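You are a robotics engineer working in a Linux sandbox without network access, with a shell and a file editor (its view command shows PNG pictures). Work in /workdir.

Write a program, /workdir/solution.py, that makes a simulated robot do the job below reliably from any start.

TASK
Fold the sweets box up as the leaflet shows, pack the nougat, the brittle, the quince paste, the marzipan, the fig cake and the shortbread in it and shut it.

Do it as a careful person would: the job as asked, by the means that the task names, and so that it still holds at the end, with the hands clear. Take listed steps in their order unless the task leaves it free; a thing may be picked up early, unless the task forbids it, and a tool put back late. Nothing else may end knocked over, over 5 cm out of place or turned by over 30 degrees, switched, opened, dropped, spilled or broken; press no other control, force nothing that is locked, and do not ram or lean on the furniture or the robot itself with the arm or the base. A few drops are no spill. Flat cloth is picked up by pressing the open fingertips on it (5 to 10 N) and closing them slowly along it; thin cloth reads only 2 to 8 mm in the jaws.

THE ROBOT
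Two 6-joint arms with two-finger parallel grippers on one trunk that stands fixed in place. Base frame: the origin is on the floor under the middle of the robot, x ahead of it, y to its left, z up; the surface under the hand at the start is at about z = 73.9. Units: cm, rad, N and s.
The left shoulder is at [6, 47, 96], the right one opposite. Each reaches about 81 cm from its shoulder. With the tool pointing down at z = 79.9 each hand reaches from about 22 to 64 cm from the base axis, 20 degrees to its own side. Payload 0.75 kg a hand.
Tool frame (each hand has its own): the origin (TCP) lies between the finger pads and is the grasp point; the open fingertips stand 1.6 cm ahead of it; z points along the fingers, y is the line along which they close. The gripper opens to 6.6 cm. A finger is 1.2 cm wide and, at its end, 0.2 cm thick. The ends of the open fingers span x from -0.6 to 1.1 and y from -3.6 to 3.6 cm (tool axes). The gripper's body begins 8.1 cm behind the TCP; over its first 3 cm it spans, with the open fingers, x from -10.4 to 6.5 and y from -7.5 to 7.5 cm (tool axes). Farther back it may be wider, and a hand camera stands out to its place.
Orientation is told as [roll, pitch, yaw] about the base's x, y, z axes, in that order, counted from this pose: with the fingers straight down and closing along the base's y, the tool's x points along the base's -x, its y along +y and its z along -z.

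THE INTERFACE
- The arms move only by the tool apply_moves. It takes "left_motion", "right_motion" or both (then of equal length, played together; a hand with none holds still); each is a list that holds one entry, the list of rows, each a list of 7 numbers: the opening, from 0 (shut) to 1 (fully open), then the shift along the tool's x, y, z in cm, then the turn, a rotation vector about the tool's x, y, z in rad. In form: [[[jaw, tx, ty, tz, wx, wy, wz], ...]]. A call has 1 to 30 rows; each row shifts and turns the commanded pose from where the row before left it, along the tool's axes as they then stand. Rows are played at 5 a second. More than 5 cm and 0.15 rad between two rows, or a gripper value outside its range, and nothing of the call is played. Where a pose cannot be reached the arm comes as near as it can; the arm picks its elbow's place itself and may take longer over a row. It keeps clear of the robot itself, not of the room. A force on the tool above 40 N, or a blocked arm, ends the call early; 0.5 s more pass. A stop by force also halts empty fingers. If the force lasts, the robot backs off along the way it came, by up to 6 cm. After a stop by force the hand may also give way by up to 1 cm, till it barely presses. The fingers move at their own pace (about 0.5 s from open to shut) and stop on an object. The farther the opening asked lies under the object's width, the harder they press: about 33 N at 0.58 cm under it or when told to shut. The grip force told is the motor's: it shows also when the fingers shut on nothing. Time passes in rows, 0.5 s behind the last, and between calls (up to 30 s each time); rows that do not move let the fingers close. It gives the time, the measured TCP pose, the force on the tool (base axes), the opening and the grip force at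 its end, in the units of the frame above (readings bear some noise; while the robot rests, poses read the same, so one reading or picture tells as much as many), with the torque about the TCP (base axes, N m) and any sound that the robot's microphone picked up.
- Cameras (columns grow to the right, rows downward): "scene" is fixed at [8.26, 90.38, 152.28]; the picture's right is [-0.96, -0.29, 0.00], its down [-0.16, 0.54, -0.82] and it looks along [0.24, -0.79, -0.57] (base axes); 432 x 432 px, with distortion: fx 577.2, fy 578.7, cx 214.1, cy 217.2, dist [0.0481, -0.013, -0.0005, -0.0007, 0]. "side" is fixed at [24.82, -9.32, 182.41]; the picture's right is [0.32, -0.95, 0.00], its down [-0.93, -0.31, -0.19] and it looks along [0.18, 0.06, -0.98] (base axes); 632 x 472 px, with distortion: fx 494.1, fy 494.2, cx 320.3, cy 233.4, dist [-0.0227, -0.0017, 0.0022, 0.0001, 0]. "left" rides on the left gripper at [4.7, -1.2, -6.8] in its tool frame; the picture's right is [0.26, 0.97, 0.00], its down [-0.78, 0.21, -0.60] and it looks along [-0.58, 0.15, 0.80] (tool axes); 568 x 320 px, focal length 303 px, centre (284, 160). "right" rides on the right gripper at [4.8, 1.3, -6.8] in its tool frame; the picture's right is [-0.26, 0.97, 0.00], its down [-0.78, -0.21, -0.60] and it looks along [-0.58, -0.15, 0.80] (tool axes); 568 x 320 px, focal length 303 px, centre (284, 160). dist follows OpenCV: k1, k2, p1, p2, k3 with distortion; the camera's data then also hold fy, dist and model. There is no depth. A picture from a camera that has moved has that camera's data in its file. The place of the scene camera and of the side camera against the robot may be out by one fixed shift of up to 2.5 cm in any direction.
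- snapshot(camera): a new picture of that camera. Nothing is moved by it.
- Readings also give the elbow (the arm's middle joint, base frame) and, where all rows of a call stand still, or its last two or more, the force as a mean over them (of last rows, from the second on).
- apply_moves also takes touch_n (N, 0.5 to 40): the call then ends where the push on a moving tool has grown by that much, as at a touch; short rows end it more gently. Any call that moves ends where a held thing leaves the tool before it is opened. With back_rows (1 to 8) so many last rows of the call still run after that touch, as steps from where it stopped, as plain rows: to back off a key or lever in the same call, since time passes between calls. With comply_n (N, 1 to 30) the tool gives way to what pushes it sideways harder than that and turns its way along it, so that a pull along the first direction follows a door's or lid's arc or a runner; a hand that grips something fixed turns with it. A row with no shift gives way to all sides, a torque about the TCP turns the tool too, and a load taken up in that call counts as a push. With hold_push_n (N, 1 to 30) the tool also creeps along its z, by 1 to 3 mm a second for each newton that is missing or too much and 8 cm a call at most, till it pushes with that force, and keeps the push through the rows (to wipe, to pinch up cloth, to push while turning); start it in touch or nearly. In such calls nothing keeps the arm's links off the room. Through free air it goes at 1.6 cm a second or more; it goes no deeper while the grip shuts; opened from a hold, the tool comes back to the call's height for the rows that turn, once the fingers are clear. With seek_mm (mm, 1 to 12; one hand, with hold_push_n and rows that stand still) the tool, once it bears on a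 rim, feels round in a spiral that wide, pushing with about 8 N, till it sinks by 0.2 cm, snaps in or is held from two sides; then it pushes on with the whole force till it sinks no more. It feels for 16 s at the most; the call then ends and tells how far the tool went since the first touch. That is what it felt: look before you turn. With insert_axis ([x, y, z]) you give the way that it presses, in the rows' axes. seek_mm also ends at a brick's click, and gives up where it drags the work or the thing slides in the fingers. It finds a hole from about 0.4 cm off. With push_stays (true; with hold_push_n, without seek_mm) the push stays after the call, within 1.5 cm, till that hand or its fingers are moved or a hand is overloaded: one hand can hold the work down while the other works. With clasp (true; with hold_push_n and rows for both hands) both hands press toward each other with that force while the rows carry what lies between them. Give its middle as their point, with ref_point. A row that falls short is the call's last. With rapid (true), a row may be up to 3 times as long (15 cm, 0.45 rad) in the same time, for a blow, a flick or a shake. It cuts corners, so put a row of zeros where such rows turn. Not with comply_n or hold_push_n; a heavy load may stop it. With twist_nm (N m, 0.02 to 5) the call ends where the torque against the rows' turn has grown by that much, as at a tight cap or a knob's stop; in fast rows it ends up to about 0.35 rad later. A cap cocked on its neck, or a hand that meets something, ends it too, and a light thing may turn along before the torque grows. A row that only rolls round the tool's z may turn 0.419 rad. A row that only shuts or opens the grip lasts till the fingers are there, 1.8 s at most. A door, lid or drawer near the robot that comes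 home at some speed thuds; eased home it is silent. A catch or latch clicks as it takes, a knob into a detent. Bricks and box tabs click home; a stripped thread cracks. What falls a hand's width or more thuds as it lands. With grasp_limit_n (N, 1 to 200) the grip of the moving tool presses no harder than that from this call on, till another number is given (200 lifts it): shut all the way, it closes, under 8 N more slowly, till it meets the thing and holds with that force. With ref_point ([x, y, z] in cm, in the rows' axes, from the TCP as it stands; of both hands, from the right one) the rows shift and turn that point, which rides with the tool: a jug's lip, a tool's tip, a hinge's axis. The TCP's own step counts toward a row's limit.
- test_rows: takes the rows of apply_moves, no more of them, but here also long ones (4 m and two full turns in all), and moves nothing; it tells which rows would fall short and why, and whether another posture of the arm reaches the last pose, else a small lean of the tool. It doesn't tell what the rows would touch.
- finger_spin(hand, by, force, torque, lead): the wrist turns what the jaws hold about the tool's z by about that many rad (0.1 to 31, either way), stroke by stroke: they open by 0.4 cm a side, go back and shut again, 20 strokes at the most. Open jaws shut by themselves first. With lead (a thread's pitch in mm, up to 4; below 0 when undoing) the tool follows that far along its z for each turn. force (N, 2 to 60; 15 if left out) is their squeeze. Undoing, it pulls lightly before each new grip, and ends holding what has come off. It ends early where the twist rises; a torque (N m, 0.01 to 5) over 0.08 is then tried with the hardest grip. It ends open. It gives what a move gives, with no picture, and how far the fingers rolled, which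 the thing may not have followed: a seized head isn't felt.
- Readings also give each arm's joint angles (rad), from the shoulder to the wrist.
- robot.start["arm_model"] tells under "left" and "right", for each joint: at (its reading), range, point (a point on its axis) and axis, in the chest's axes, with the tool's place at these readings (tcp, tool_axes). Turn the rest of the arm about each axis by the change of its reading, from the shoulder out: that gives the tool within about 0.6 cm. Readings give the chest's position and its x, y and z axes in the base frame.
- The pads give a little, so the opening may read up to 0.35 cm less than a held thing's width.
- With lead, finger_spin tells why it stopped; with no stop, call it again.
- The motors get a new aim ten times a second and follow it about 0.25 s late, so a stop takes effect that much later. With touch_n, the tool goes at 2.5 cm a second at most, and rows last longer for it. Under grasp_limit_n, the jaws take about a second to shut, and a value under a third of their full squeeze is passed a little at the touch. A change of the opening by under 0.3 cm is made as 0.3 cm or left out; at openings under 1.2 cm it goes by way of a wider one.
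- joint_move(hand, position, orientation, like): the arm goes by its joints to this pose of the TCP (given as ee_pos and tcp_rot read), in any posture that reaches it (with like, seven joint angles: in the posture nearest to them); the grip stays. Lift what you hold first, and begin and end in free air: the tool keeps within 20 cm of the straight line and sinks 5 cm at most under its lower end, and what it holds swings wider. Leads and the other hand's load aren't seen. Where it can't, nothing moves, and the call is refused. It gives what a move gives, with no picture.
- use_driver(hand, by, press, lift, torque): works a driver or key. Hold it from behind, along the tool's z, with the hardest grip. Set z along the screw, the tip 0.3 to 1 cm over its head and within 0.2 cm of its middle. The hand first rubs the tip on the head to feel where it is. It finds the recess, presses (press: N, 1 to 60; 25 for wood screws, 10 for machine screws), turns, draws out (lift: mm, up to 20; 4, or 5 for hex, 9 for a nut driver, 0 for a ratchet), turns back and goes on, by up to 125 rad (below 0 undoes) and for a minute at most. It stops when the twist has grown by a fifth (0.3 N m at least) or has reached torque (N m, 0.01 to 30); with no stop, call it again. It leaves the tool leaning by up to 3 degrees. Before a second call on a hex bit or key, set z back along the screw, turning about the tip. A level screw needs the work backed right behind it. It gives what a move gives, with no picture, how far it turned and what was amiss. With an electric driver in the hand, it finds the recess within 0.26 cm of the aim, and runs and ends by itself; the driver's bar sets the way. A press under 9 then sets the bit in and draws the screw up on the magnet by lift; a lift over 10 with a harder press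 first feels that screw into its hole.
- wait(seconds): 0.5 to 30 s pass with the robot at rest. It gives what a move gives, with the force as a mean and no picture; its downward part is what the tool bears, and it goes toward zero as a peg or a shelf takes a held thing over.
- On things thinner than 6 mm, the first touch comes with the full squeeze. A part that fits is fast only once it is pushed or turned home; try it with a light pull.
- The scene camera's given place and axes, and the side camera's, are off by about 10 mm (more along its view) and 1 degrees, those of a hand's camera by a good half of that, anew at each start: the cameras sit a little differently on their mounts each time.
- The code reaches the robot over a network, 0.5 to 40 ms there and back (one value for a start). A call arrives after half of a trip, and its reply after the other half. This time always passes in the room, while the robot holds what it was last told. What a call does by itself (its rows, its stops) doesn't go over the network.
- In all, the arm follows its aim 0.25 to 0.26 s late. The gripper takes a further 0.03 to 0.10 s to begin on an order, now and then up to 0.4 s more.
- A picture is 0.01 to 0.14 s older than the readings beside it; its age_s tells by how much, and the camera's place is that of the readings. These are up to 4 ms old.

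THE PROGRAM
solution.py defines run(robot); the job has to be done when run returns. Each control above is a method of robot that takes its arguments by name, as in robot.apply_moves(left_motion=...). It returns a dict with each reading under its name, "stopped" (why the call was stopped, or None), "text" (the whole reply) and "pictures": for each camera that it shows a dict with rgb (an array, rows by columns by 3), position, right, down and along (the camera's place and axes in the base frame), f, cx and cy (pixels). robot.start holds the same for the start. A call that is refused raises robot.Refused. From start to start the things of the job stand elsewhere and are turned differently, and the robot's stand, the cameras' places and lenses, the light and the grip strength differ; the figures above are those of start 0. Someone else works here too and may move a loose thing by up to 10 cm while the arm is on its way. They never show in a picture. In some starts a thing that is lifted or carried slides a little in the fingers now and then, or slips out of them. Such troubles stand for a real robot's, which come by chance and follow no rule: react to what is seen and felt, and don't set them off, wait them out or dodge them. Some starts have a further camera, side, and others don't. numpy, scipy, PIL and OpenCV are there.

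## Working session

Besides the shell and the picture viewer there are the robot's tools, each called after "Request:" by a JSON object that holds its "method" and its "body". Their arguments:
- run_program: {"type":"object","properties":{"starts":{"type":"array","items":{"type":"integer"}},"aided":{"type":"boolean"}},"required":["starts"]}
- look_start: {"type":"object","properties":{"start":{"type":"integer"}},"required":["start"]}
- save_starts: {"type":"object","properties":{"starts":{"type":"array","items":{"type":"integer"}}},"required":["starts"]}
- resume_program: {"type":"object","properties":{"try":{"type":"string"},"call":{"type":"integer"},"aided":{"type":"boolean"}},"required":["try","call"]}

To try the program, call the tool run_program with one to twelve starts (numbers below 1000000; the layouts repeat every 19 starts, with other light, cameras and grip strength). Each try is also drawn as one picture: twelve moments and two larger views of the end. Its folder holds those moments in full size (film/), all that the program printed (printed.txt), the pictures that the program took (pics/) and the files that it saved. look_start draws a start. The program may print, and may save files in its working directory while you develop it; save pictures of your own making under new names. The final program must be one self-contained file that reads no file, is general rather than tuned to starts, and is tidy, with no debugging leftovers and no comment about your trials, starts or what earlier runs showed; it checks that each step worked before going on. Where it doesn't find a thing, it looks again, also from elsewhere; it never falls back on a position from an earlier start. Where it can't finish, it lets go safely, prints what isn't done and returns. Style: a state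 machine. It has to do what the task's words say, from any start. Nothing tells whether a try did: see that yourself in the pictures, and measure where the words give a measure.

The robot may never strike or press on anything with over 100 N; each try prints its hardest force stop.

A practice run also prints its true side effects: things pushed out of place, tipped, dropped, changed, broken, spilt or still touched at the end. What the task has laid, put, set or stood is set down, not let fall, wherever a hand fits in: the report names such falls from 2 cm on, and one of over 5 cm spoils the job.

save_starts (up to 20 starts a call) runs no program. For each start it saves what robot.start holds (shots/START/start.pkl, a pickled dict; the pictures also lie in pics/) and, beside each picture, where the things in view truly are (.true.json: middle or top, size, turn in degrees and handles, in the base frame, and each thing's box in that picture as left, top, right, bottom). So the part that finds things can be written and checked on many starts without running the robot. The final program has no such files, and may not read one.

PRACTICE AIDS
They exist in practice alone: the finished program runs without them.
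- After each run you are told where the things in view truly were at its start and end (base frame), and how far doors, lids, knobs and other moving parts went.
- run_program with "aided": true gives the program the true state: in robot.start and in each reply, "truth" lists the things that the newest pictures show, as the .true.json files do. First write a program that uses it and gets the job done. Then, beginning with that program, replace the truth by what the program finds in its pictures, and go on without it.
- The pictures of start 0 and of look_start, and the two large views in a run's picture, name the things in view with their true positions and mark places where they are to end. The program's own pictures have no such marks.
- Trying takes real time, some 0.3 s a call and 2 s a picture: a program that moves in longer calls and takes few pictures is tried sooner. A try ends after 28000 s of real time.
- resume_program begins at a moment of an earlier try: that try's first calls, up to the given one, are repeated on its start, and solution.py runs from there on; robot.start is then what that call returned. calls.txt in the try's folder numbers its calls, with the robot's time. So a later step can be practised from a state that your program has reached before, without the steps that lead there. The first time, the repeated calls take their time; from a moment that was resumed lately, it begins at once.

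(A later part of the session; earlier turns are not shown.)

```bash
cd /workdir && cat src/b_vision.py
```

```text
# ----------------------------------------------------------------------------------------------------- the box

Panel = namedtuple('Panel', 'name parent hinge outward outline')
SIDES = {'near': -1, 'far': 1}
CARD = 0.3
FLOOR, WALL, LID = 10.15, 4.9, 19.3
EAR_CREASE, WING_CREASE = 9.85, 9.7


def blank_panels():
    """The panels of the flat blank in box axes, each after the one that it is hinged to."""
    def strip(name, parent, *half):
        hinge = half[0][1]
        outline = np.array([*half, *[(-u, v) for u, v in half[::-1]]])
        return Panel(name, parent, vec(0, hinge, 0), vec(0, np.sign(hinge), 0), outline)

    panels = [strip('floor', None, (10.15, -10.15), (10.15, 10.15)),
              strip('front wall', 'floor', (10.25, 10.15), (10.25, 15.05)),
              strip('wall top', 'front wall', (9.85, 15.05), (9.85, 15.65)),
              strip('inner wall', 'wall top', (9.85, 15.65), (9.85, 20.37)),
              strip('back wall', 'floor', (10.15, -10.15), (10.15, -15.05)),
              strip('lid', 'back wall', (9.7, -15.05), (9.7, -34.35)),
              strip('flap', 'lid', (9.27, -34.35), (8.1, -38.49))]
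    for side, s in SIDES.items():
        def part(name, parent, hinge, outward, *outline):
            return Panel(f'{side} {name}', parent, vec(*hinge, 0), vec(*outward, 0), np.array(outline) * [s, 1])

        panels += [part('side', 'floor', (s * FLOOR, 0), (s, 0),
                        (10.15, -9.85), (15.04, -9.85), (15.04, 9.85), (10.15, 9.85)),
                   part('front ear', f'{side} side', (0, EAR_CREASE), (0, 1),
                        (10.46, 9.85), (14.85, 9.85), (14.85, 13.85), (13.9, 15.77), (10.46, 15.77)),
                   part('back ear', f'{side} side', (0, -EAR_CREASE), (0, -1),
                        (10.46, -9.85), (14.85, -9.85), (14.85, -13.47), (13.9, -15.45), (10.46, -15.45)),
                   part('wing', 'lid', (s * WING_CREASE, 0), (s, 0), (9.7, -15.4), (10.27, -15.68), (11.6, -16.6),
                        (12.95, -18.43), (13.82, -20.3), (13.82, -32.2), (9.7, -33.75))]
    return panels


PANELS = blank_panels()
BOX_KEYS = ['x', 'y', 'yaw'] + [panel.name for panel in PANELS[1:]]


def spins(axis, angles):
    return Rotation.from_rotvec(np.outer(np.radians(angles), axis)).as_matrix()


def box_faces(states, eye):
    """For rows of values in the order of BOX_KEYS: the corners of each panel's face towards the eye."""
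    frames = {'floor': (spins(UP, states[:, 2]), np.c_[states[:, :2], np.full(len(states), CARD / 2)])}
    for panel, angles in zip(PANELS[1:], states[:, 3:].T):
        (R, t), Q = frames[panel.parent], spins(np.cross(panel.outward, UP), angles)
        frames[panel.name] = R @ Q, t + np.einsum('nij,nj->ni', R, panel.hinge - Q @ panel.hinge)
    faces = []
    for panel in PANELS:
        R, t = frames[panel.name]
        corners = t[:, None] + np.einsum('nij,kj->nki', R[:, :, :2], panel.outline)
        facing = np.tanh(((eye - t) * R[:, :, 2]).sum(1))
        faces.append(corners + (CARD / 2 * facing[:, None] * R[:, :, 2])[:, None])
    return faces


class Box(dict):
    """What is known of the box: its place, its yaw and the angle of each crease."""

    def __init__(self, **known):
        super().__init__(dict.fromkeys(BOX_KEYS, 0.0), **known)

    def placed(self, x, y, yaw):
        return Box(**{**self, 'x': x, 'y': y, 'yaw': yaw})

    @property
    def pose(self):
        return vec(self['x'], self['y'], self['yaw'])

    @property
    def axes(self):
        return turned(UP, self['yaw'])

    @property
    def U(self):
        return self.axes[:, 0]

    @property
    def V(self):
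        return self.axes[:, 1]

    def at(self, u, v, z):
        return vec(self['x'], self['y'], 0) + self.axes @ vec(u, v, z)

    def local(self, p):
        return self.axes.T @ (p - self.at(0, 0, 0))


# ------------------------------------------------------------------------------------------------------ vision

FINGER = np.array([[-0.5, 0, 1.6], [0.5, 0, 1.6], [0.5, 0.17, 1.6], [-0.5, 0.17, 1.6],
                   [-1.42, 0.25, -1], [1.27, 0.16, -1], [1.0, 1.33, -1], [-1.42, 0.9, -1]])
FINGER_ROOT = np.array([[-3, 0.6, -5.5], [1.9, 3.4, -5.5], [2.4, 0.5, -5.5], [-3, 3.4, -5.5], [2, 2, -3],
                        [2.8, 3.4, -4.5]])
CARD_TINT = vec(0.06, 0.15)


def search(score, mean, spread, rounds=8, count=90):
    """Maximises a score of rows of values by drawing them ever closer round the best ones."""
    random, best = np.random.default_rng(0), mean
    for _ in range(rounds):
        trials = np.vstack([best, mean + spread * random.normal(size=(count, len(mean)))])
        elite = trials[np.argsort(-score(trials))[:max(10, count // 12)]]
        best, mean, spread = elite[0], elite.mean(0), 0.75 * elite.std(0) + 0.25 * spread
    return best


def soft_step(x, width):
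    return 0.5 + 0.5 * np.tanh(x / width)


def pixels(image, points, order=1):
    return map_coordinates(image, [points[..., 1], points[..., 0]], order=order, mode='constant')


def tints(rgb):
    """Log ratios of red to green and of green to blue: they hardly change with shade or exposure."""
    logs = np.log(rgb + 2.0)
    return logs[..., :2] - logs[..., 1:]


class Camera:
    """A hand camera: its mount, measured from the fingertips, and the colour cast of its pictures."""

    def __init__(self, hand):
        self.hand = hand
        picture = hand.rig.call('snapshot', camera=hand.name)['pictures'][hand.name]
        p, R = hand.pose()
        self.place = R.T @ (picture['position'] - TABLE - p)
        self.axes = np.array([picture['right'], picture['down'], picture['along']]) @ R
        self.focus, self.centre = picture['f'], vec(picture['cx'], picture['cy']) - 0.5
        self.shape = picture['rgb'].shape[:2]
        on_fingers = cv2.erode(self.finger_mask(hand.opening()), np.ones((41, 41))) > 0
        self.grey = np.median(tints(picture['rgb'][on_fingers]), axis=0)
        self.card = self.grey + CARD_TINT

    def image_of(self, q):
        """Pixels of points in the camera's axes."""
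        return q[..., :2] / np.maximum(q[..., 2:], 0.5) * self.focus + self.centre

    def fingers(self, corners, opening, place):
        return [self.image_of(((corners + vec(0, opening / 2, 0)) * vec(1, s, 1) - TIP - place) @ self.axes.T)
                for s in (-1, 1)]

    def finger_mask(self, opening):
        mask = np.zeros(self.shape, np.uint8)
        for points in self.fingers(np.vstack([FINGER, FINGER_ROOT]), opening, self.place):
            cv2.fillConvexPoly(mask, cv2.convexHull(points.astype(np.int32)), 1)
        return cv2.dilate(mask, np.ones((7, 7)))

    def aim(self, target, R, distance):
        """The waypoint from which the target shows just above the gap between the fingers."""
        return dict(p=target - R @ (distance * unit(vec(0, -0.1, 1)) @ self.axes + self.place), R=R)

    def shoot(self):
        rgb = self.hand.rig.call('snapshot', camera=self.hand.name)['pictures'][self.hand.name]['rgb']
        return View(self, rgb, self.hand.joints(), self.hand.opening())

    def learn_card(self, views):
        """Moves the tint of card to where the bright pixels near it are densest."""
        colours = np.vstack([view.colour[::4, ::4].reshape(-1, 3) for view in views])
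        found = tints(colours)
        for width in (0.05, 0.05, 0.04, 0.04, 0.03, 0.03):
            weights = colours[:, 1] ** 2 * np.exp(-0.5 * (((found - self.card) / width) ** 2).sum(1))
            self.card = weights @ found / (weights.sum() + 1e-9)

    def learn_mount(self, views):
        """Finds the camera's place from the outline of the open fingers, which stay dark in every view."""
        brightest = np.log(np.max([view.colour[..., 1] for view in views], axis=0) + 2)
        opening, edges = views[0].opening, []
        for points in self.fingers(FINGER, opening, self.place):
            hull = cv2.convexHull(points.astype(np.float32), clockwise=True, returnPoints=False).ravel()
            edges.append(np.array([(a, b) for a, b in zip(hull, np.roll(hull, -1)) if min(a, b) < 4]))

        def contrast(image, reach, places):
            total, along = 0, np.linspace(0.05, 0.95, 12)[:, None]
            for points, pairs in zip(self.fingers(FINGER, opening, places[:, None]), edges):
                a, b = points[:, pairs[:, 0], None], points[:, pairs[:, 1], None]
                out = (b - a)[..., ::-1] * vec(-1, 1) / norm(b - a, axis=-1, keepdims=True) * reach
                step = pixels(image, a + along * (b - a) + out) - pixels(image, a + along * (b - a) - out)
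                lengths = norm(FINGER[pairs[:, 0]] - FINGER[pairs[:, 1]], axis=1)
                total = total + np.clip(step, -0.8, 0.8).mean(2) @ lengths
            return total

        for reach, spread in ((8, 0.6), (3, 0.15), (1.2, 0.05)):
            image = cv2.GaussianBlur(brightest, (0, 0), reach / 2)
            self.place = search(lambda places: contrast(image, reach, places), self.place, np.full(3, spread), 6, 300)


class View:
    """One picture with the joints at which it was taken."""

    def __init__(self, camera, rgb, joints, opening):
        self.camera, self.joints, self.opening = camera, joints, opening
        self.colour = cv2.GaussianBlur(rgb.astype(np.float32), (0, 0), 0.9)
        self.refresh()

    def refresh(self):
        """Applies the present calibration. `cardness` is 1 on card, -1 on the background and 0 on the robot."""
        camera = self.camera
        p, R = camera.hand.pose_at(self.joints)
        self.eye, self.axes = p + R @ camera.place, camera.axes @ R.T
        self.free = 1.0 - camera.finger_mask(self.opening)
        red, yellow = np.moveaxis(tints(self.colour) - camera.card, -1, 0)
        coloured = soft_step(np.maximum(np.abs(red) - 0.09, yellow - 0.16), 0.03)
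        grey = soft_step(-yellow - 0.07, 0.02) * (1 - coloured * (red > 0))
        card = (1 - coloured) * (1 - grey) * self.free
        green = self.colour[..., 1]
        level = np.percentile(green[card > 0.5], 60) if (card > 0.5).sum() > 100 else 120
        lit, dazzled = soft_step(green / level - 0.4, 0.1), soft_step(self.colour.max(2) - 248, 4)
        bright = soft_step(green / level - 0.9, 0.15)
        self.cardness = (card * lit - coloured * (1 - grey) - 0.5 * grey * bright) * (1 - dazzled) * self.free

    def seen(self, points):
        """Points in the camera's axes."""
        return (points - self.eye) @ self.axes.T

    def spread_out(self, image, centre, half, cell):
        """An image of this view as it lies on a level square round the centre."""
        steps = np.arange(-half, half, cell)
        x, y = np.meshgrid(steps, steps)
        q = self.seen(centre + np.dstack([x, y, 0 * x]))
        where = self.camera.image_of(q).astype(np.float32)
        where[q[..., 2] < 1] = -1
        return cv2.remap(image.astype(np.float32), where, None, cv2.INTER_LINEAR)


class Plan:
    """The cardness of a view spread out on the table top, to be compared with the outlines of solids."""

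    def __init__(self, view, centre, half=45, cell=0.36):
        self.eye, self.corner, self.cell = view.eye, centre[:2] - half, cell
        self.values = view.spread_out(view.cardness, centre, half, cell)

    def cells(self, points):
        """Where the lines of sight through the points meet the table."""
        stretch = self.eye[2] / np.maximum(self.eye[2] - points[..., 2:], 1)
        return (self.eye[:2] + (points[..., :2] - self.eye[:2]) * stretch - self.corner) / self.cell

    def covers(self, faces):
        polygons = [np.round(16 * self.cells(face)).astype(np.int32) for face in faces]
        for corners in zip(*polygons):
            mask = np.zeros(self.values.shape, np.uint8)
            for polygon in corners:
                cv2.fillConvexPoly(mask, polygon, 1, shift=4)
            yield mask

    def scores(self, faces):
        """The sum of the image, in cm2, under each of the solids."""
        return np.array([cv2.mean(self.values, mask)[0] * cv2.countNonZero(mask)
                         for mask in self.covers(faces)]) * self.cell ** 2


def outline_samples():
    """Points along all panel edges, as the indices of two corners, the share of the way, and the panel."""
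    samples, first = [], 0
    for number, panel in enumerate(PANELS):
        count = len(panel.outline)
        for a in range(count):
            b = (a + 1) % count
            n = max(1, int(norm(panel.outline[b] - panel.outline[a]) / 0.6))
            samples += [(first + a, first + b, (i + 0.5) / n, number) for i in range(n)]
        first += count
    a, b, share, number = np.array(samples).T
    return a.astype(int), b.astype(int), share[:, None], number.astype(int)


class BoxFit:
    """Fits the box to one view: by the area of card first, then by the edges of its outline.

    `spreads` names the values that may have changed, each with how far. The view itself may be off by a small
    shift and turn of the camera, the last six unknowns.
    """
    FROM, TO, SHARE, PANEL = outline_samples()

    def __init__(self, view, box, spreads, wobble=(0.05, 0.003)):
        self.view, self.keys = view, list(spreads)
        self.known = np.array([box[key] for key in BOX_KEYS])
        self.columns = [BOX_KEYS.index(key) for key in self.keys]
        self.expected = np.r_[self.known[self.columns], np.zeros(6)]
        self.spread = np.r_[list(spreads.values()), np.repeat(wobble, 3)]
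        self.x = self.expected.copy()
        self.plan = Plan(view, box.at(0, -9, 0))

    def faces(self, rows):
        states = np.tile(self.known, (len(rows), 1))
        states[:, self.columns] = rows[:, :len(self.keys)]
        return box_faces(states, self.view.eye)

    def by_area(self, count=90):
        mean, spread = self.expected[:-6], self.spread[:-6]
        self.x[:-6] = search(lambda rows: self.plan.scores(self.faces(rows)) - (((rows - mean) / spread) ** 2).sum(1),
                             mean, spread, 9, count)
        return self

    def in_image(self, rows, points):
        turns = Rotation.from_rotvec(rows[:, -3:]).as_matrix()
        return self.view.camera.image_of(np.einsum('nij,nkj->nki', turns, self.view.seen(points)) + rows[:, None, -6:-3])

    def outline(self, rows):
        corners = np.concatenate(self.faces(rows), axis=1)
        return self.in_image(rows, corners[:, self.FROM] * (1 - self.SHARE) + corners[:, self.TO] * self.SHARE)

    def silhouette(self):
        """Which samples should show against the background, and their outward normals in the image."""
        def normals(corners, middles):
            along = corners[self.TO] - corners[self.FROM]
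            out = along[:, ::-1] * vec(1, -1) / (norm(along, axis=1, keepdims=True) + 1e-9)
            return out * np.sign(((corners[self.FROM] - middles[self.PANEL]) * out).sum(1, keepdims=True))

        rows = self.x[None]
        faces = self.faces(rows)
        corners, middles = np.hstack(faces)[0], np.array([face[0].mean(0) for face in faces])
        points = corners[self.FROM] * (1 - self.SHARE) + corners[self.TO] * self.SHARE
        beside = self.plan.cells(points) + 2 * normals(self.plan.cells(corners), self.plan.cells(middles))
        shown = (pixels(next(self.plan.covers(faces)), beside, 0) == 0) & (self.view.seen(points)[:, 2] > 4)
        return shown, normals(self.in_image(rows, corners[None])[0], self.in_image(rows, middles[None])[0])

    def edges(self, points, normals, reach):
        """How far along its normal each point has an edge from card to background, and whether it has one."""
        steps = np.arange(-reach - 4, reach + 4.1, 0.5)
        lines = points[:, None] + steps[:, None] * normals[:, None]
        slope = np.abs(np.gradient(pixels(self.view.colour[..., 1], lines), axis=1))[:, 8:-8]
        cardness = pixels(self.view.cardness, lines)
        inside, outside = cardness[:, :-16] + cardness[:, 3:-13], -cardness[:, 16:] - cardness[:, 13:-3]
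        strength = slope * np.clip(np.minimum(inside, 2 * outside), 0, 1) * (1 - 0.4 * np.abs(steps[8:-8]) / reach)
        row, best = np.arange(len(points)), strength[:, 1:-1].argmax(1) + 1
        before, peak, after = (slope[row, best + i] for i in (-1, 0, 1))
        between = np.clip(0.5 * (before - after) / np.minimum(before - 2 * peak + after, -1e-6), -1, 1)
        return steps[8 + best] + 0.5 * between, strength[row, best] > 1.2

    def by_edges(self, reaches=(10, 7, 5, 3, 3)):
        nudges = np.diag(self.spread * 1e-3)
        for reach in reaches:
            (shown, normals), points = self.silhouette(), self.outline(np.vstack([self.x, self.x + nudges]))
            offsets, found = self.edges(points[0], normals, reach)
            used = shown & found
            J = ((points[1:, used] - points[0, used]) * normals[used]).sum(2).T / 1e-3
            step, noise = np.zeros(len(self.x)), max(0.7, reach / 5)
            for _ in range(5):
                weights = 0.3 / (noise ** 2 + (offsets[used] - J @ step) ** 2)
                self.information = J.T @ (weights[:, None] * J) + np.eye(len(step))
                pull = J.T @ (weights * offsets[used]) + (self.expected - self.x) / self.spread
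                step = np.linalg.solve(self.information, pull)
            self.x = self.x + step * self.spread
        clear = np.all([np.abs(pixels(self.view.cardness, points[0] + d * normals)) > 0.25 for d in (-4, 4)], axis=0)
        self.matched = int((used & (np.abs(offsets) < 2)).sum())
        self.quality = self.matched / max(40, (shown & (clear | used)).sum())
        return self

    def values(self):
        return dict(zip(self.keys, self.x))

    def covariance(self):
        return np.linalg.inv(self.information) * np.outer(self.spread, self.spread)


def calibrate(views, box):
    """Finds each arm's joint offsets and camera tilt, and the pose of the flat blank, from views of it.

    Returns how many of each hand's views agree with the result.
    """
    cameras = list(dict.fromkeys(view.camera for view in views))
    mounts = {camera: (camera.place, camera.axes) for camera in cameras}
    spread = np.tile(np.radians([1.2, 1.2, 1.5, 2.5, 2.5, 2.5, 0.5, 0.5, 0.5]), len(cameras))
    unsteady = np.diag(np.repeat([0.05, 0.002], 3) ** 2)

    def adopt(x):
        box.update(zip(BOX_KEYS, x[:3]))
        for camera, part in zip(cameras, np.split(x[3:], len(cameras))):
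            (place, axes), tilt = mounts[camera], spin(part[6:])
            camera.hand.offsets, camera.place, camera.axes = part[:6], tilt @ place, axes @ tilt.T

    def sighting(view, rough):
        """The blank's origin and axes as the camera saw them, and the weights of their errors."""
        view.refresh()
        guess = Box(**BoxFit(view, box, dict(x=2.5, y=2.5, yaw=4)).by_area(60).values()) if rough else box
        fit = BoxFit(view, guess, {}, (1.5, 0.06))
        fit.by_edges((16, 12, 8, 5, 3, 3) if rough else (5, 3, 3))
        turn, weights = spin(fit.x[3:]), np.linalg.cholesky(np.linalg.inv(fit.covariance() + unsteady)).T
        origin = turn @ view.seen(guess.at(0, 0, 0)) + fit.x[:3]
        return view, origin, turn @ view.axes @ guess.axes, weights * (fit.quality > 0.5)

    def errors(x, sightings):
        adopt(x)
        rows = []
        for view, origin, axes, weights in sightings:
            p, R = view.camera.hand.pose_at(view.joints)
            to_camera = view.camera.axes @ R.T
            turn = axes @ (to_camera @ box.axes).T
            shift = origin - turn @ to_camera @ (box.at(0, 0, 0) - p - R @ view.camera.place)
            rows.append(weights @ np.r_[shift, rotvec(turn)])
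        return np.r_[np.ravel(rows), x[3:] / spread]

    x = np.r_[box.pose, np.zeros(len(spread))]
    for rough in (True, False):
        sightings = [sighting(view, rough) for view in views]
        x = least_squares(errors, x, x_scale=np.r_[1, 1, 2, spread], loss='soft_l1', f_scale=2, max_nfev=20,
                          args=(sightings,)).x
        misfit = norm(errors(x, sightings)[:6 * len(views)].reshape(-1, 6), axis=1)
    good = [view for (view, _, _, weights), error in zip(sightings, misfit) if weights.any() and error < 8]
    return [sum(view.camera is camera for view in good) for camera in cameras]


# -------------------------------------------------------------------------------------------------- the sweets

Sweet = namedtuple('Sweet', 'length width tint slot')
Sighting = namedtuple('Sighting', 'p yaw score')
SWEET_HEIGHT = 1.85
SWEETS = {'nougat': Sweet(9, 3.8, (0.23, 0.85), (-4.9, -3.8)),
          'brittle': Sweet(8.5, 3, (0.85, 0.13), (-0.15, -3.8)),
          'quince paste': Sweet(6, 4.2, (0.66, 0.55), (4.8, -2.9)),
          'marzipan': Sweet(6.2, 3.6, (-0.22, 0.42), (0, 4.6)),
          'fig cake': Sweet(5.2, 4.4, (0.34, -0.26), (5.2, 4.2)),
          'shortbread': Sweet(5, 4, (-0.3, -0.35), (-5.2, 4.4))}


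def find_sweet(view, sweet, centre, half):
    """Looks round the centre, on its level, for a pale label within a border of the sweet's colour.

    The score is 1 for a perfect match in full view.
    """
    found, tint = tints(view.colour) - view.camera.grey, np.array(sweet.tint)
    along = (found - CARD_TINT) @ unit(tint - CARD_TINT) / norm(tint - CARD_TINT)
    aside = norm(found - CARD_TINT - np.clip(along, 0, 1.4)[..., None] * (tint - CARD_TINT), axis=2)
    lit = view.free * soft_step(view.colour.max(2) / np.percentile(view.colour.max(2), 95) - 0.25, 0.06)
    pale = soft_step(0.15 - norm(found - CARD_TINT, axis=2), 0.04) * lit
    own = soft_step(along - 0.55, 0.15) * soft_step(0.1 + 0.12 * along - aside, 0.04) * lit
    clues = np.dstack([pale - own, own - pale])

    def best(centre, half, cell, yaws):
        steps = np.arange(-int(5.5 / cell), int(5.5 / cell) + 1) * cell
        (x, y), half = np.meshgrid(steps, steps), half + steps[-1]
        image, sightings = view.spread_out(clues, centre + SWEET_HEIGHT * UP, half, cell), []
        for yaw in yaws:
            beyond = np.maximum(np.abs(x * cos(yaw) + y * sin(yaw)) - 0.41 * sweet.length,
                                np.abs(y * cos(yaw) - x * sin(yaw)) - 0.385 * sweet.width)
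            label = np.clip(0.5 - beyond / cell, 0, 1)
            border = np.clip(0.5 - (beyond - 0.4) / cell, 0, 1) - label
            inner, outer = (cv2.matchTemplate(image[..., i], (part / part.sum()).astype(np.float32), cv2.TM_CCORR)
                            for i, part in enumerate((label, border)))
            _, score, _, place = cv2.minMaxLoc(np.minimum(inner, outer) / 2 + (inner + outer) / 4)
            sightings.append(Sighting(centre + (vec(*place, 0) * cell - (half - steps[-1]) * vec(1, 1, 0)), yaw, score))
        return max(sightings, key=lambda sighting: sighting.score)

    rough = best(centre, half, 0.25, np.arange(0, 180, 8))
    return best(rough.p, 0.8, 0.08, rough.yaw + np.arange(-9, 10, 1.5))
```

```bash
cd /workdir && cat src/c_grips.py && sed -n 1,330p src/d_job.py
```

```text
# --------------------------------------------------------------------------------------- how the hands take hold

class Blade:
    """A hand that leans towards a heading, one finger above the other, and works with the lower fingertip."""

    def __init__(self, hand, heading, lean, jaw=0):
        self.hand, self.jaw = hand, jaw
        self.up = arc(unit(heading), UP, lean)
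        R = leaning(heading, lean, self.up)
        self.R = R if R[0, 0] < 0 else flipped(R)
        self.lever = -(jaw / 2 + 0.17) * self.up

    def at(self, tip, f=ZERO, **more):
        return dict(p=tip - self.lever, R=self.R, f=f, m=np.cross(self.lever, f) / 100, **more)

    def tip(self):
        p, R = self.hand.pose()
        return p + R @ self.R.T @ self.lever

    def hover(self, tip, above, clear=9):
        self.hand.hover(self.at(tip + above * UP), self.jaw, clear)

    def press(self, tip, force):
        self.hand.move(self.at(tip, n=3), self.at(tip, -4 * UP, n=2), self.at(tip, -force * UP, n=2))


def on_side(box, s, angle, sign, lift=0):
    """A grip on the faces of a side wall."""
    along, normal = arc(s * box.U, UP, angle), arc(UP, -s * box.U, angle)
    return dict(p=box.at(s * FLOOR, -1, CARD / 2 + lift) + 2 * along, R=tool_axes(-along, sign * normal))


def on_ear(box, s, end, side_angle, ear_angle, where, sign, slant=0, twist=0, **more):
    """A grip on the faces of an ear, `where` it is from the side's crease and from its own.

    The tool points at the side's crease or, by the slant, at the ear's.
    """
    along, normal = arc(s * box.U, UP, side_angle), arc(UP, -s * box.U, side_angle)
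    outward, face = arc(end * box.V, normal, ear_angle), arc(normal, -end * box.V, ear_angle + twist)
    p = box.at(s * FLOOR, end * EAR_CREASE, CARD / 2) + where[0] * along + where[1] * outward
    return dict(p=p, R=tool_axes(-arc(along, outward, slant), sign * face), **more)


def under_inner_wall(box, u, front_angle, bend, depth):
    """A point on the outer face of the inner wall, and the normal that points into that face."""
    def towards(angle):
        return arc(box.V, UP, front_angle + angle)

    top = box.at(u, FLOOR, CARD / 2) + WALL * towards(0) + 0.6 * towards(bend / 2)
    return top + depth * towards(bend) - CARD / 2 * towards(bend + 90), towards(bend + 90)


def on_inner_wall(box, front_angle, slope, sign, **more):
    """A grip on the faces of the inner wall, which stands at the slope to the table."""
    p, normal = under_inner_wall(box, 0, front_angle, slope - front_angle, 1.4)
    return dict(p=p + CARD / 2 * normal, R=tool_axes(-arc(box.V, UP, slope), sign * normal), **more)


class Lid:
    """The lid at given angles of its two creases. Its parts are the wings (-1, 1) and the flap (0)."""
    PARTS = {-1: 'near wing', 1: 'far wing', 0: 'flap'}

    def __init__(self, box, back_angle, lid_angle):
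        self.U = box.U
        self.hinge = box.at(0, -FLOOR, CARD / 2) + WALL * arc(-box.V, UP, back_angle)
        self.along = arc(-box.V, UP, back_angle + lid_angle)
        self.inside = arc(UP, box.V, back_angle + lid_angle)

    def outward(self, part):
        return part * self.U if part else self.along

    def axis(self, part):
        return np.cross(self.outward(part), self.inside)

    def grip(self, part, angle, where, sign, slant=0, **more):
        """A grip on the faces of a part, `where` it is from its crease and along it."""
        crease, start = (self.along, part * WING_CREASE * self.U) if part else (self.U, LID * self.along)
        along, normal = arc(self.outward(part), self.inside, angle), arc(self.inside, -self.outward(part), angle)
        p = self.hinge + start + where[0] * along + where[1] * crease
        return dict(p=p, R=tool_axes(-arc(along, crease, slant), sign * normal), **more)


def between(a, b, share):
    """The box at that share of the way from its pose to another."""
    return a.placed(*(a.pose + share * (vec(*b) - a.pose)))


# ------------------------------------------------------------------------------------------------------ the job

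X, Y = vec(1, 0, 0), vec(0, 1, 0)
PARKED = {'left': vec(32, 36, 20), 'right': vec(33, -48, 24)}
SIDE_POSES = {'near': (41.5, -24.5, 7), 'far': (35.5, -25.5, 15)}
CURL_POSE, FRONT_POSE, LID_POSE = (38, -25, 0), (34, -13.3, 0), (33, -14.5, 14)
SURVEY_VIEWS = {'right': ((-90, 0, 20, 8), (90, 0, 38, -10), (135, 60, 38, -22), (0, 120, 38, -22), (-45, 0, 38, 8)),
                'left': ((-135, 0, 38, 14), (-135, 300, 38, 14), (-90, 0, 38, 4), (0, 300, 38, 4), (-45, 240, 38, 4),
                         (-45, 240, 38, 14))}
TRAY_VIEWS = ((90, 0, 2), (20, 0, -4), (130, 2, 0), (-25, 0, 0))
LID_VIEWS = ((0, -2, -18), (40, -2, -16), (-35, 0, -16))
SWEET_VIEWS = ((44, 8), (44, 25), (32, 16), (56, 16), (44, 38))


class Job:
    """The states of the job. Each begins with a look and can begin anew with both hands free."""

    def __init__(self, robot):
        self.rig = Rig(robot)
        self.left, self.right = self.rig.left, self.rig.right
        self.box, self.cameras, self.sweets = Box(), {}, {}
        self.held_down = None
        self.states = [('survey',), ('place',),
                       ('raise_ear', 'near'), ('fold_side', 'near'), ('turn_ear', 'near', 'back'),
                       ('turn_ear', 'near', 'front'), ('shift', 'near', SIDE_POSES['far']),
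                       ('raise_ear', 'far'), ('fold_side', 'far'), ('turn_ear', 'far', 'back'),
                       ('turn_ear', 'far', 'front'), ('shift', 'far', CURL_POSE),
                       ('tip',), ('curl',), ('crease',), ('roll_in',), ('click',), ('shift', 'far', LID_POSE),
                       ('lift_wing', -1), ('lift_wing', 1), ('press_part', 0), ('press_part', 1), ('press_part', -1),
                       ('lid_up',), *[('pack', name) for name in SWEETS], ('shut',), ('check',)]
        self.index, self.failures = 0, Counter()

    def step(self):
        """Runs one state. A state may name an earlier one to go back to. False when the job is over."""
        state = self.states[self.index]
        try:
            earlier = getattr(self, state[0])(*state[1:])
        except Trouble as trouble:
            print(f'{state}: {trouble}')
            earlier = state
            self.let_go()
        if earlier:
            self.failures[state] += 1
            if self.failures[state] > 3:
                self.let_go()
                print('Not done:', ', '.join(' '.join(map(str, later)) for later in self.states[self.index:]))
                return False
        self.index = self.states.index(earlier) if earlier else self.index + 1
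        return self.index < len(self.states)

    def let_go(self):
        self.held_down = None
        for hand in (self.right, self.left):
            for action in (lambda: hand.release(max(hand.jaw, min(OPEN, hand.opening() + 1.5)), 4 * (hand.p[2] < 18)),
                           lambda: hand.rise(PARKED[hand.name][2])):
                with suppress(Trouble):
                    action()

    def park(self, hand):
        hand.rise(14)
        hand.jump(dict(p=PARKED[hand.name], R=TOOL_DOWN))

    # --- looking

    def picture(self, hand, target, R, distance, lowest):
        """A view of the target from at least that far and that high, or None if the arm cannot get there."""
        camera = self.cameras[hand.name]
        for extra in (0, 4, 8, 12, 18):
            point = camera.aim(target, R, distance + extra)
            body = point['p'] + BODY @ R.T
            if point['p'][2] > lowest and (body[:, 0] < 55 + 0.35 * body[:, 2]).all() and hand.margin([point]) > 0.12:
                hand.rise(lowest)
                hand.jump(point)
                return camera.shoot()
        return None

    def look(self, views=TRAY_VIEWS, **creases):
        """Measures the pose of the box, and the creases that are named with how far off they may be."""
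        box = self.box
        creases = {name.replace('_', ' '): spread for name, spread in creases.items()}
        lowest = 15 + (LID + WALL) * sin(min(90, box['back wall'] + box['lid'])) * 0.8
        for azimuth, u, v in views:
            R = turned(UP, box['yaw'] + azimuth) @ TOOL_DOWN
            view = self.picture(self.right, box.at(u, v, 0), R, 34, lowest)
            for slack, count in ((1, 70), (7, 300)) if view else ():
                fit = BoxFit(view, box, dict(x=0.8 * slack, y=0.8 * slack, yaw=2.5 * slack, **creases))
                if fit.by_area(count).by_edges().quality > 0.6:
                    box.update(fit.values())
                    return box
        raise Trouble('the box does not look as it should')

    def survey(self):
        """Finds the blank, and from views of it how each arm and camera truly stands."""
        for hand in (self.left, self.right):
            hand.offsets = np.zeros(6)
            hand.anchor()
            hand.rise(14, OPEN)
            self.cameras[hand.name] = Camera(hand)
        self.park(self.left)
        views = [self.picture(self.right, vec(42, -22, 0), TOOL_DOWN, 44, 20)]
        self.cameras['right'].learn_card(views)
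        views[0].refresh()
        self.box = Box(**BoxFit(views[0], Box(x=42, y=-19), dict(x=7, y=7, yaw=25)).by_area(300).values())
        for hand in (self.right, self.left):
            own = [self.picture(hand, self.box.at(0, v, 0), leaning(arc(X, Y, heading), lean, arc(Y, -X, azimuth)), 28, 11)
                   for azimuth, heading, lean, v in SURVEY_VIEWS[hand.name]]
            own = [view for view in own if view]
            self.park(hand)
            self.cameras[hand.name].learn_card(own)
            self.cameras[hand.name].learn_mount(own)
            views += own
        agreeing = calibrate(views, self.box)
        for hand in (self.left, self.right):
            hand.p, hand.R = hand.pose_at(hand.q)
        if min(agreeing) < 4:
            raise Trouble('the views of the blank do not agree')

    # --- moving and holding the box

    def is_at(self, pose, slack=1):
        return norm(self.box.pose[:2] - pose[:2]) < 1.3 * slack and abs(self.box['yaw'] - pose[2]) < 3.5 * slack

    def place(self):
        """Drags the blank under two fingertips to where both hands reach its near side."""
        goal = SIDE_POSES['near']
        for _ in range(3):
            if not self.is_at(goal):
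                self.drag(goal)
                self.left.move(dict(p=self.left.p + vec(0, 10, 2)))
            self.look()
            if self.is_at(goal):
                return
        raise Trouble('the blank does not stay where it is dragged')

    def drag(self, goal, force=12):
        box, end = self.box, self.box.placed(*goal)
        left, right = Blade(self.left, self.left.heading(box.at(0, 14, 0)), 40), Blade(self.right, X, 0)
        spots = [spot for spot in ((0, 12.6), (-6, 12.6), (-7, 18), (0, 18))
                 if self.left.margin([left.at(b.at(*spot, z)) for b, z in ((box, 9), (box, 0), (end, 0))]) > 0.08]
        tips = {left: spots[0], right: (0, -22)} if spots else {right: (0, -9)}
        count = int(max(norm(end.at(*spot, 0) - box.at(*spot, 0)) for spot in tips.values()) / 1.5) + 2
        ways = {}
        for blade, spot in tips.items():
            points = [between(box, goal, i / count).at(*spot, CARD) for i in range(count + 1)]
            first, last, down = points[0], points[-1], -force * UP
            pull = down + 0.42 * force * unit(last - first)
            blade.hover(first, 2)
            ways[blade.hand] = [blade.at(first, n=2), blade.at(first, down, n=2), *[blade.at(p, pull) for p in points],
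                                dict(n=2), blade.at(last, down), blade.at(last, n=2), blade.at(last + 9 * UP)]
        self.rig.together(ways)
        self.box = end

    def hold_down(self, u, v, z, lean, force, heading=None):
        """The left hand holds the box down at a point, unless it already does."""
        if self.held_down != (u, v):
            self.unhold()
            tip = self.box.at(u, v, z)
            blade = Blade(self.left, self.left.heading(tip) if heading is None else heading, lean)
            blade.hover(tip, 2.5)
            blade.press(tip, force)
            self.held_down = (u, v)

    def hold_blank(self, side):
        self.hold_down(7 * SIDES[side], 18.5, CARD, 42, 12, -self.box.V)

    def hold_tray(self):
        self.hold_down(0, 8.8, 5.25, 56, 13)

    def unhold(self):
        if self.held_down:
            self.held_down = None
            self.left.move(dict(f=ZERO, n=2), dict(p=self.left.p + vec(0, 1, 3)), dict(p=self.left.p + vec(0, 12, 9)))

    def holding_look(self, hold, *views, **creases):
        """A look at the box once it is held down; if it is not held yet, a look comes before that too."""
        if not self.held_down:
            self.look(*views, **creases)
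        hold()
        return self.look(*views, **creases)

    def take_side(self, side, goal):
        """Takes a side wall and carries the box by it. Returns the sign of the grip."""
        box, s, hand = self.box, SIDES[side], self.right
        count = int(norm(box.pose[:2] - goal[:2]) / 1.5 + abs(box['yaw'] - goal[2]) / 4) + 2

        def way(sign):
            return [on_side(between(box, goal, i / count), s, 88, sign, 0.4) for i in range(count + 1)]

        sign = hand.easiest(way, (1, -1))
        hand.pinch(on_side(box, s, box[f'{side} side'] + 2, sign), 4, 12)
        hand.move(*way(sign))
        hand.trim(1)
        self.box = box.placed(*goal)
        return sign

    def shift(self, side, goal):
        self.unhold()
        for _ in range(3):
            self.look()
            if self.is_at(goal):
                return
            self.take_side(side, goal)
            self.right.release(4, 7)
        raise Trouble('the box does not stay where it is put')

    # --- the side walls and their ears

    def raise_ear(self, side):
        """Lifts the end of a back ear by friction, then gets a fingertip under it and bends it up."""
        s, name, hand = SIDES[side], f'{side} back ear', self.right
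        box = self.holding_look(lambda: self.hold_blank(side), **{name: 20})
        if box[name] > 35:
            return None
        V, edge = box.V, box.at(12.7 * s, -15.45, 0)
        push = (box.at(7 * s, 18.5, 0) - edge) / (18.5 + 15.45)
        blade = Blade(hand, V, 12, OPEN)
        for attempt in range(4):
            blade.hover(edge - 0.65 * V, 1.5)
            hand.move(blade.at(edge - 0.65 * V, n=2), blade.at(edge - 0.65 * V, -UP, n=2))
            low = edge + (blade.tip()[2] + 0.05) * UP
            hand.move(blade.at(low - 0.65 * V), blade.at(low + 0.5 * V, n=3), blade.at(low + 0.5 * V, 2 * push, n=2))
            touch = blade.tip()
            hand.move(blade.at(touch, 6 * push, n=2),
                      *[blade.at(touch + 5.6 * (V - arc(V, -UP, a)), (6 - a / 20) * arc(push, -UP, a))
                        for a in np.linspace(0, 32, 7)], {})
            tip = blade.tip()
            hand.move(blade.at(tip - 0.5 * V, n=3), blade.at(edge - 1.5 * V + tip[2] * UP, n=2))
            if (tip - touch) @ V < 2.4:
                break
        blade = Blade(hand, V, 22, OPEN)

        def at(v, z, force=0, n=2):
            return blade.at(box.at(12.7 * s, v, z), force * V, n=n)

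        hand.move(at(-16.7, 0.8, n=3), at(-16.6, 0.45))
        hand.trim(1)
        hand.move(at(-14.8, 0.45), at(-12.2, 1.3, 1), at(-10.9, 3, 1.5, 3), at(-9.6, 3.5, 1.5), {}, at(-15, 4), at(-17, 7))
        box[name] = 40
        if self.look(**{name: 25})[name] < 35:
            raise Trouble('the ear has not stayed up')
        return None

    def fold_side(self, side):
        """Takes the raised ear and by it folds the side wall well past upright, so that it stays."""
        s, name, ear, hand, box = SIDES[side], f'{side} side', f'{side} back ear', self.right, self.box
        if not self.held_down:
            self.holding_look(lambda: self.hold_blank(side), **{name: 35, ear: 30})
        if box[name] > 74:
            return None
        if box[name] < 30 and box[ear] < 30:
            return 'raise_ear', side
        side_angle, ear_angle, where = box[name], box[ear], (1.4, 3.0)
        slant = angle_of(sin(side_angle), cos(side_angle) * sin(ear_angle))

        def way(sign):
            rising = [on_ear(box, s, -1, side_angle + t * (88 - side_angle), ear_angle * (1 - t), where, sign,
                             slant * (1 - t), -12 * t) for t in np.linspace(0, 1, 5)]
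            return rising + [on_ear(box, s, -1, a, 0, where, sign, 0, -12 * (a < 115), f=-(2 + 0.12 * (a - 90)) * UP,
                                    m=-s * box.V * 0.4 * (a - 70) / 70) for a in np.linspace(97, 138, 7)]

        sign = hand.easiest(way, (1, -1))
        hand.pinch(way(sign)[0], 3.5, 9)
        hand.move(*way(sign)[1:])
        hand.check_pinch()
        self.rig.call('wait', seconds=6)
        hand.move(*[on_ear(box, s, -1, a, 0, where, sign, f=ZERO) for a in np.linspace(131, 82, 7)])
        hand.release(2.5, 8)
        box.update({name: 80, ear: 0})
        if self.look(**{name: 15, ear: 10})[name] < 72:
            raise Trouble('the side wall has not stayed up')
        return None

    def turn_ear(self, side, end):
        """Turns an ear in. The back ears, on which the back wall could jam, go farther and longer."""
        s, name, hand, box = SIDES[side], f'{side} {end} ear', self.right, self.box
        if not self.held_down:
            self.holding_look(lambda: self.hold_blank(side), **{name: 40})
        way_end, where, top, rows, rest = (-1, (3.5, 4.3), 166, 20, 91) if end == 'back' else (1, (2.4, 3.6), 160, 5, 83)
        upright = box[f'{side} side']

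        def way(sign):
            return [on_ear(box, s, way_end, upright + (88 - upright) * min(1, 3 * t), box[name] + t * (top - box[name]),
                           where, sign) for t in np.linspace(0, 1, 9)]

        sign = hand.easiest(way, (1, -1))
        hand.pinch(way(sign)[0], 3.5, 11, 4)
        hand.move(*way(sign)[1:], dict(n=rows))
        hand.check_pinch()
        hand.move(*[on_ear(box, s, way_end, 84, a, where, sign) for a in np.linspace(top - 10, rest, 4)])
        hand.release(2.5, 7)
        box[name] = rest

    # --- the front wall

    def tip(self):
        """Tips the tray onto its back wall by a front ear. That crease then keeps the lid off the table."""
        hand, box = self.right, self.box
        hinge = box.at(0, -FLOOR, CARD / 2)

        def at(angle, sign, moment=0.0):
            grip = on_ear(box, 1, 1, box['far side'], box['far front ear'], (2.4, 3.6), sign)
            Q = turned(box.U, angle)
            return dict(p=hinge + Q @ (grip['p'] - hinge), R=Q @ grip['R'], f=ZERO, m=moment * box.U)

        def way(sign):
            return [at(a, sign, 0.2 * min(1, a / 30)) for a in np.linspace(0, 86, 13)]

        sign = hand.easiest(way, (1, -1))
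        hand.pinch(at(0, sign), 3, 11)
        hand.move(*way(sign)[1:], dict(n=15), *[at(a, sign) for a in np.linspace(79, 0, 12)])
        hand.release(2.5, 7)
        box.update({'back wall': 22, 'lid': 8})
        self.look(LID_VIEWS, back_wall=12, lid=8)
        if box['back wall'] + box['lid'] < 20:
            raise Trouble('the lid has not stayed up')

    def hold_floor(self):
        """The right hand holds the floor down, leaving room for the left one at the front."""
        hand, box = self.right, self.box
        R = leaning(box.V, 28, box.U)
        point = dict(p=box.at(-2, -2.5, 0.55), R=R if R[:, 0] @ box.V > 0 else flipped(R))
        hand.hover(dict(point, p=point['p'] + 4 * UP), 0, 18)
        hand.move(dict(point, n=2), dict(f=-7 * UP, n=2))
        hand.move(dict(f=-np.clip(25 - hand.force()[2], 7, 18) * UP, n=2))

    def curl(self):
        """The right hand lifts the tray, the left one gets under the inner wall and raises the front."""
        left, right = self.left, self.right
```

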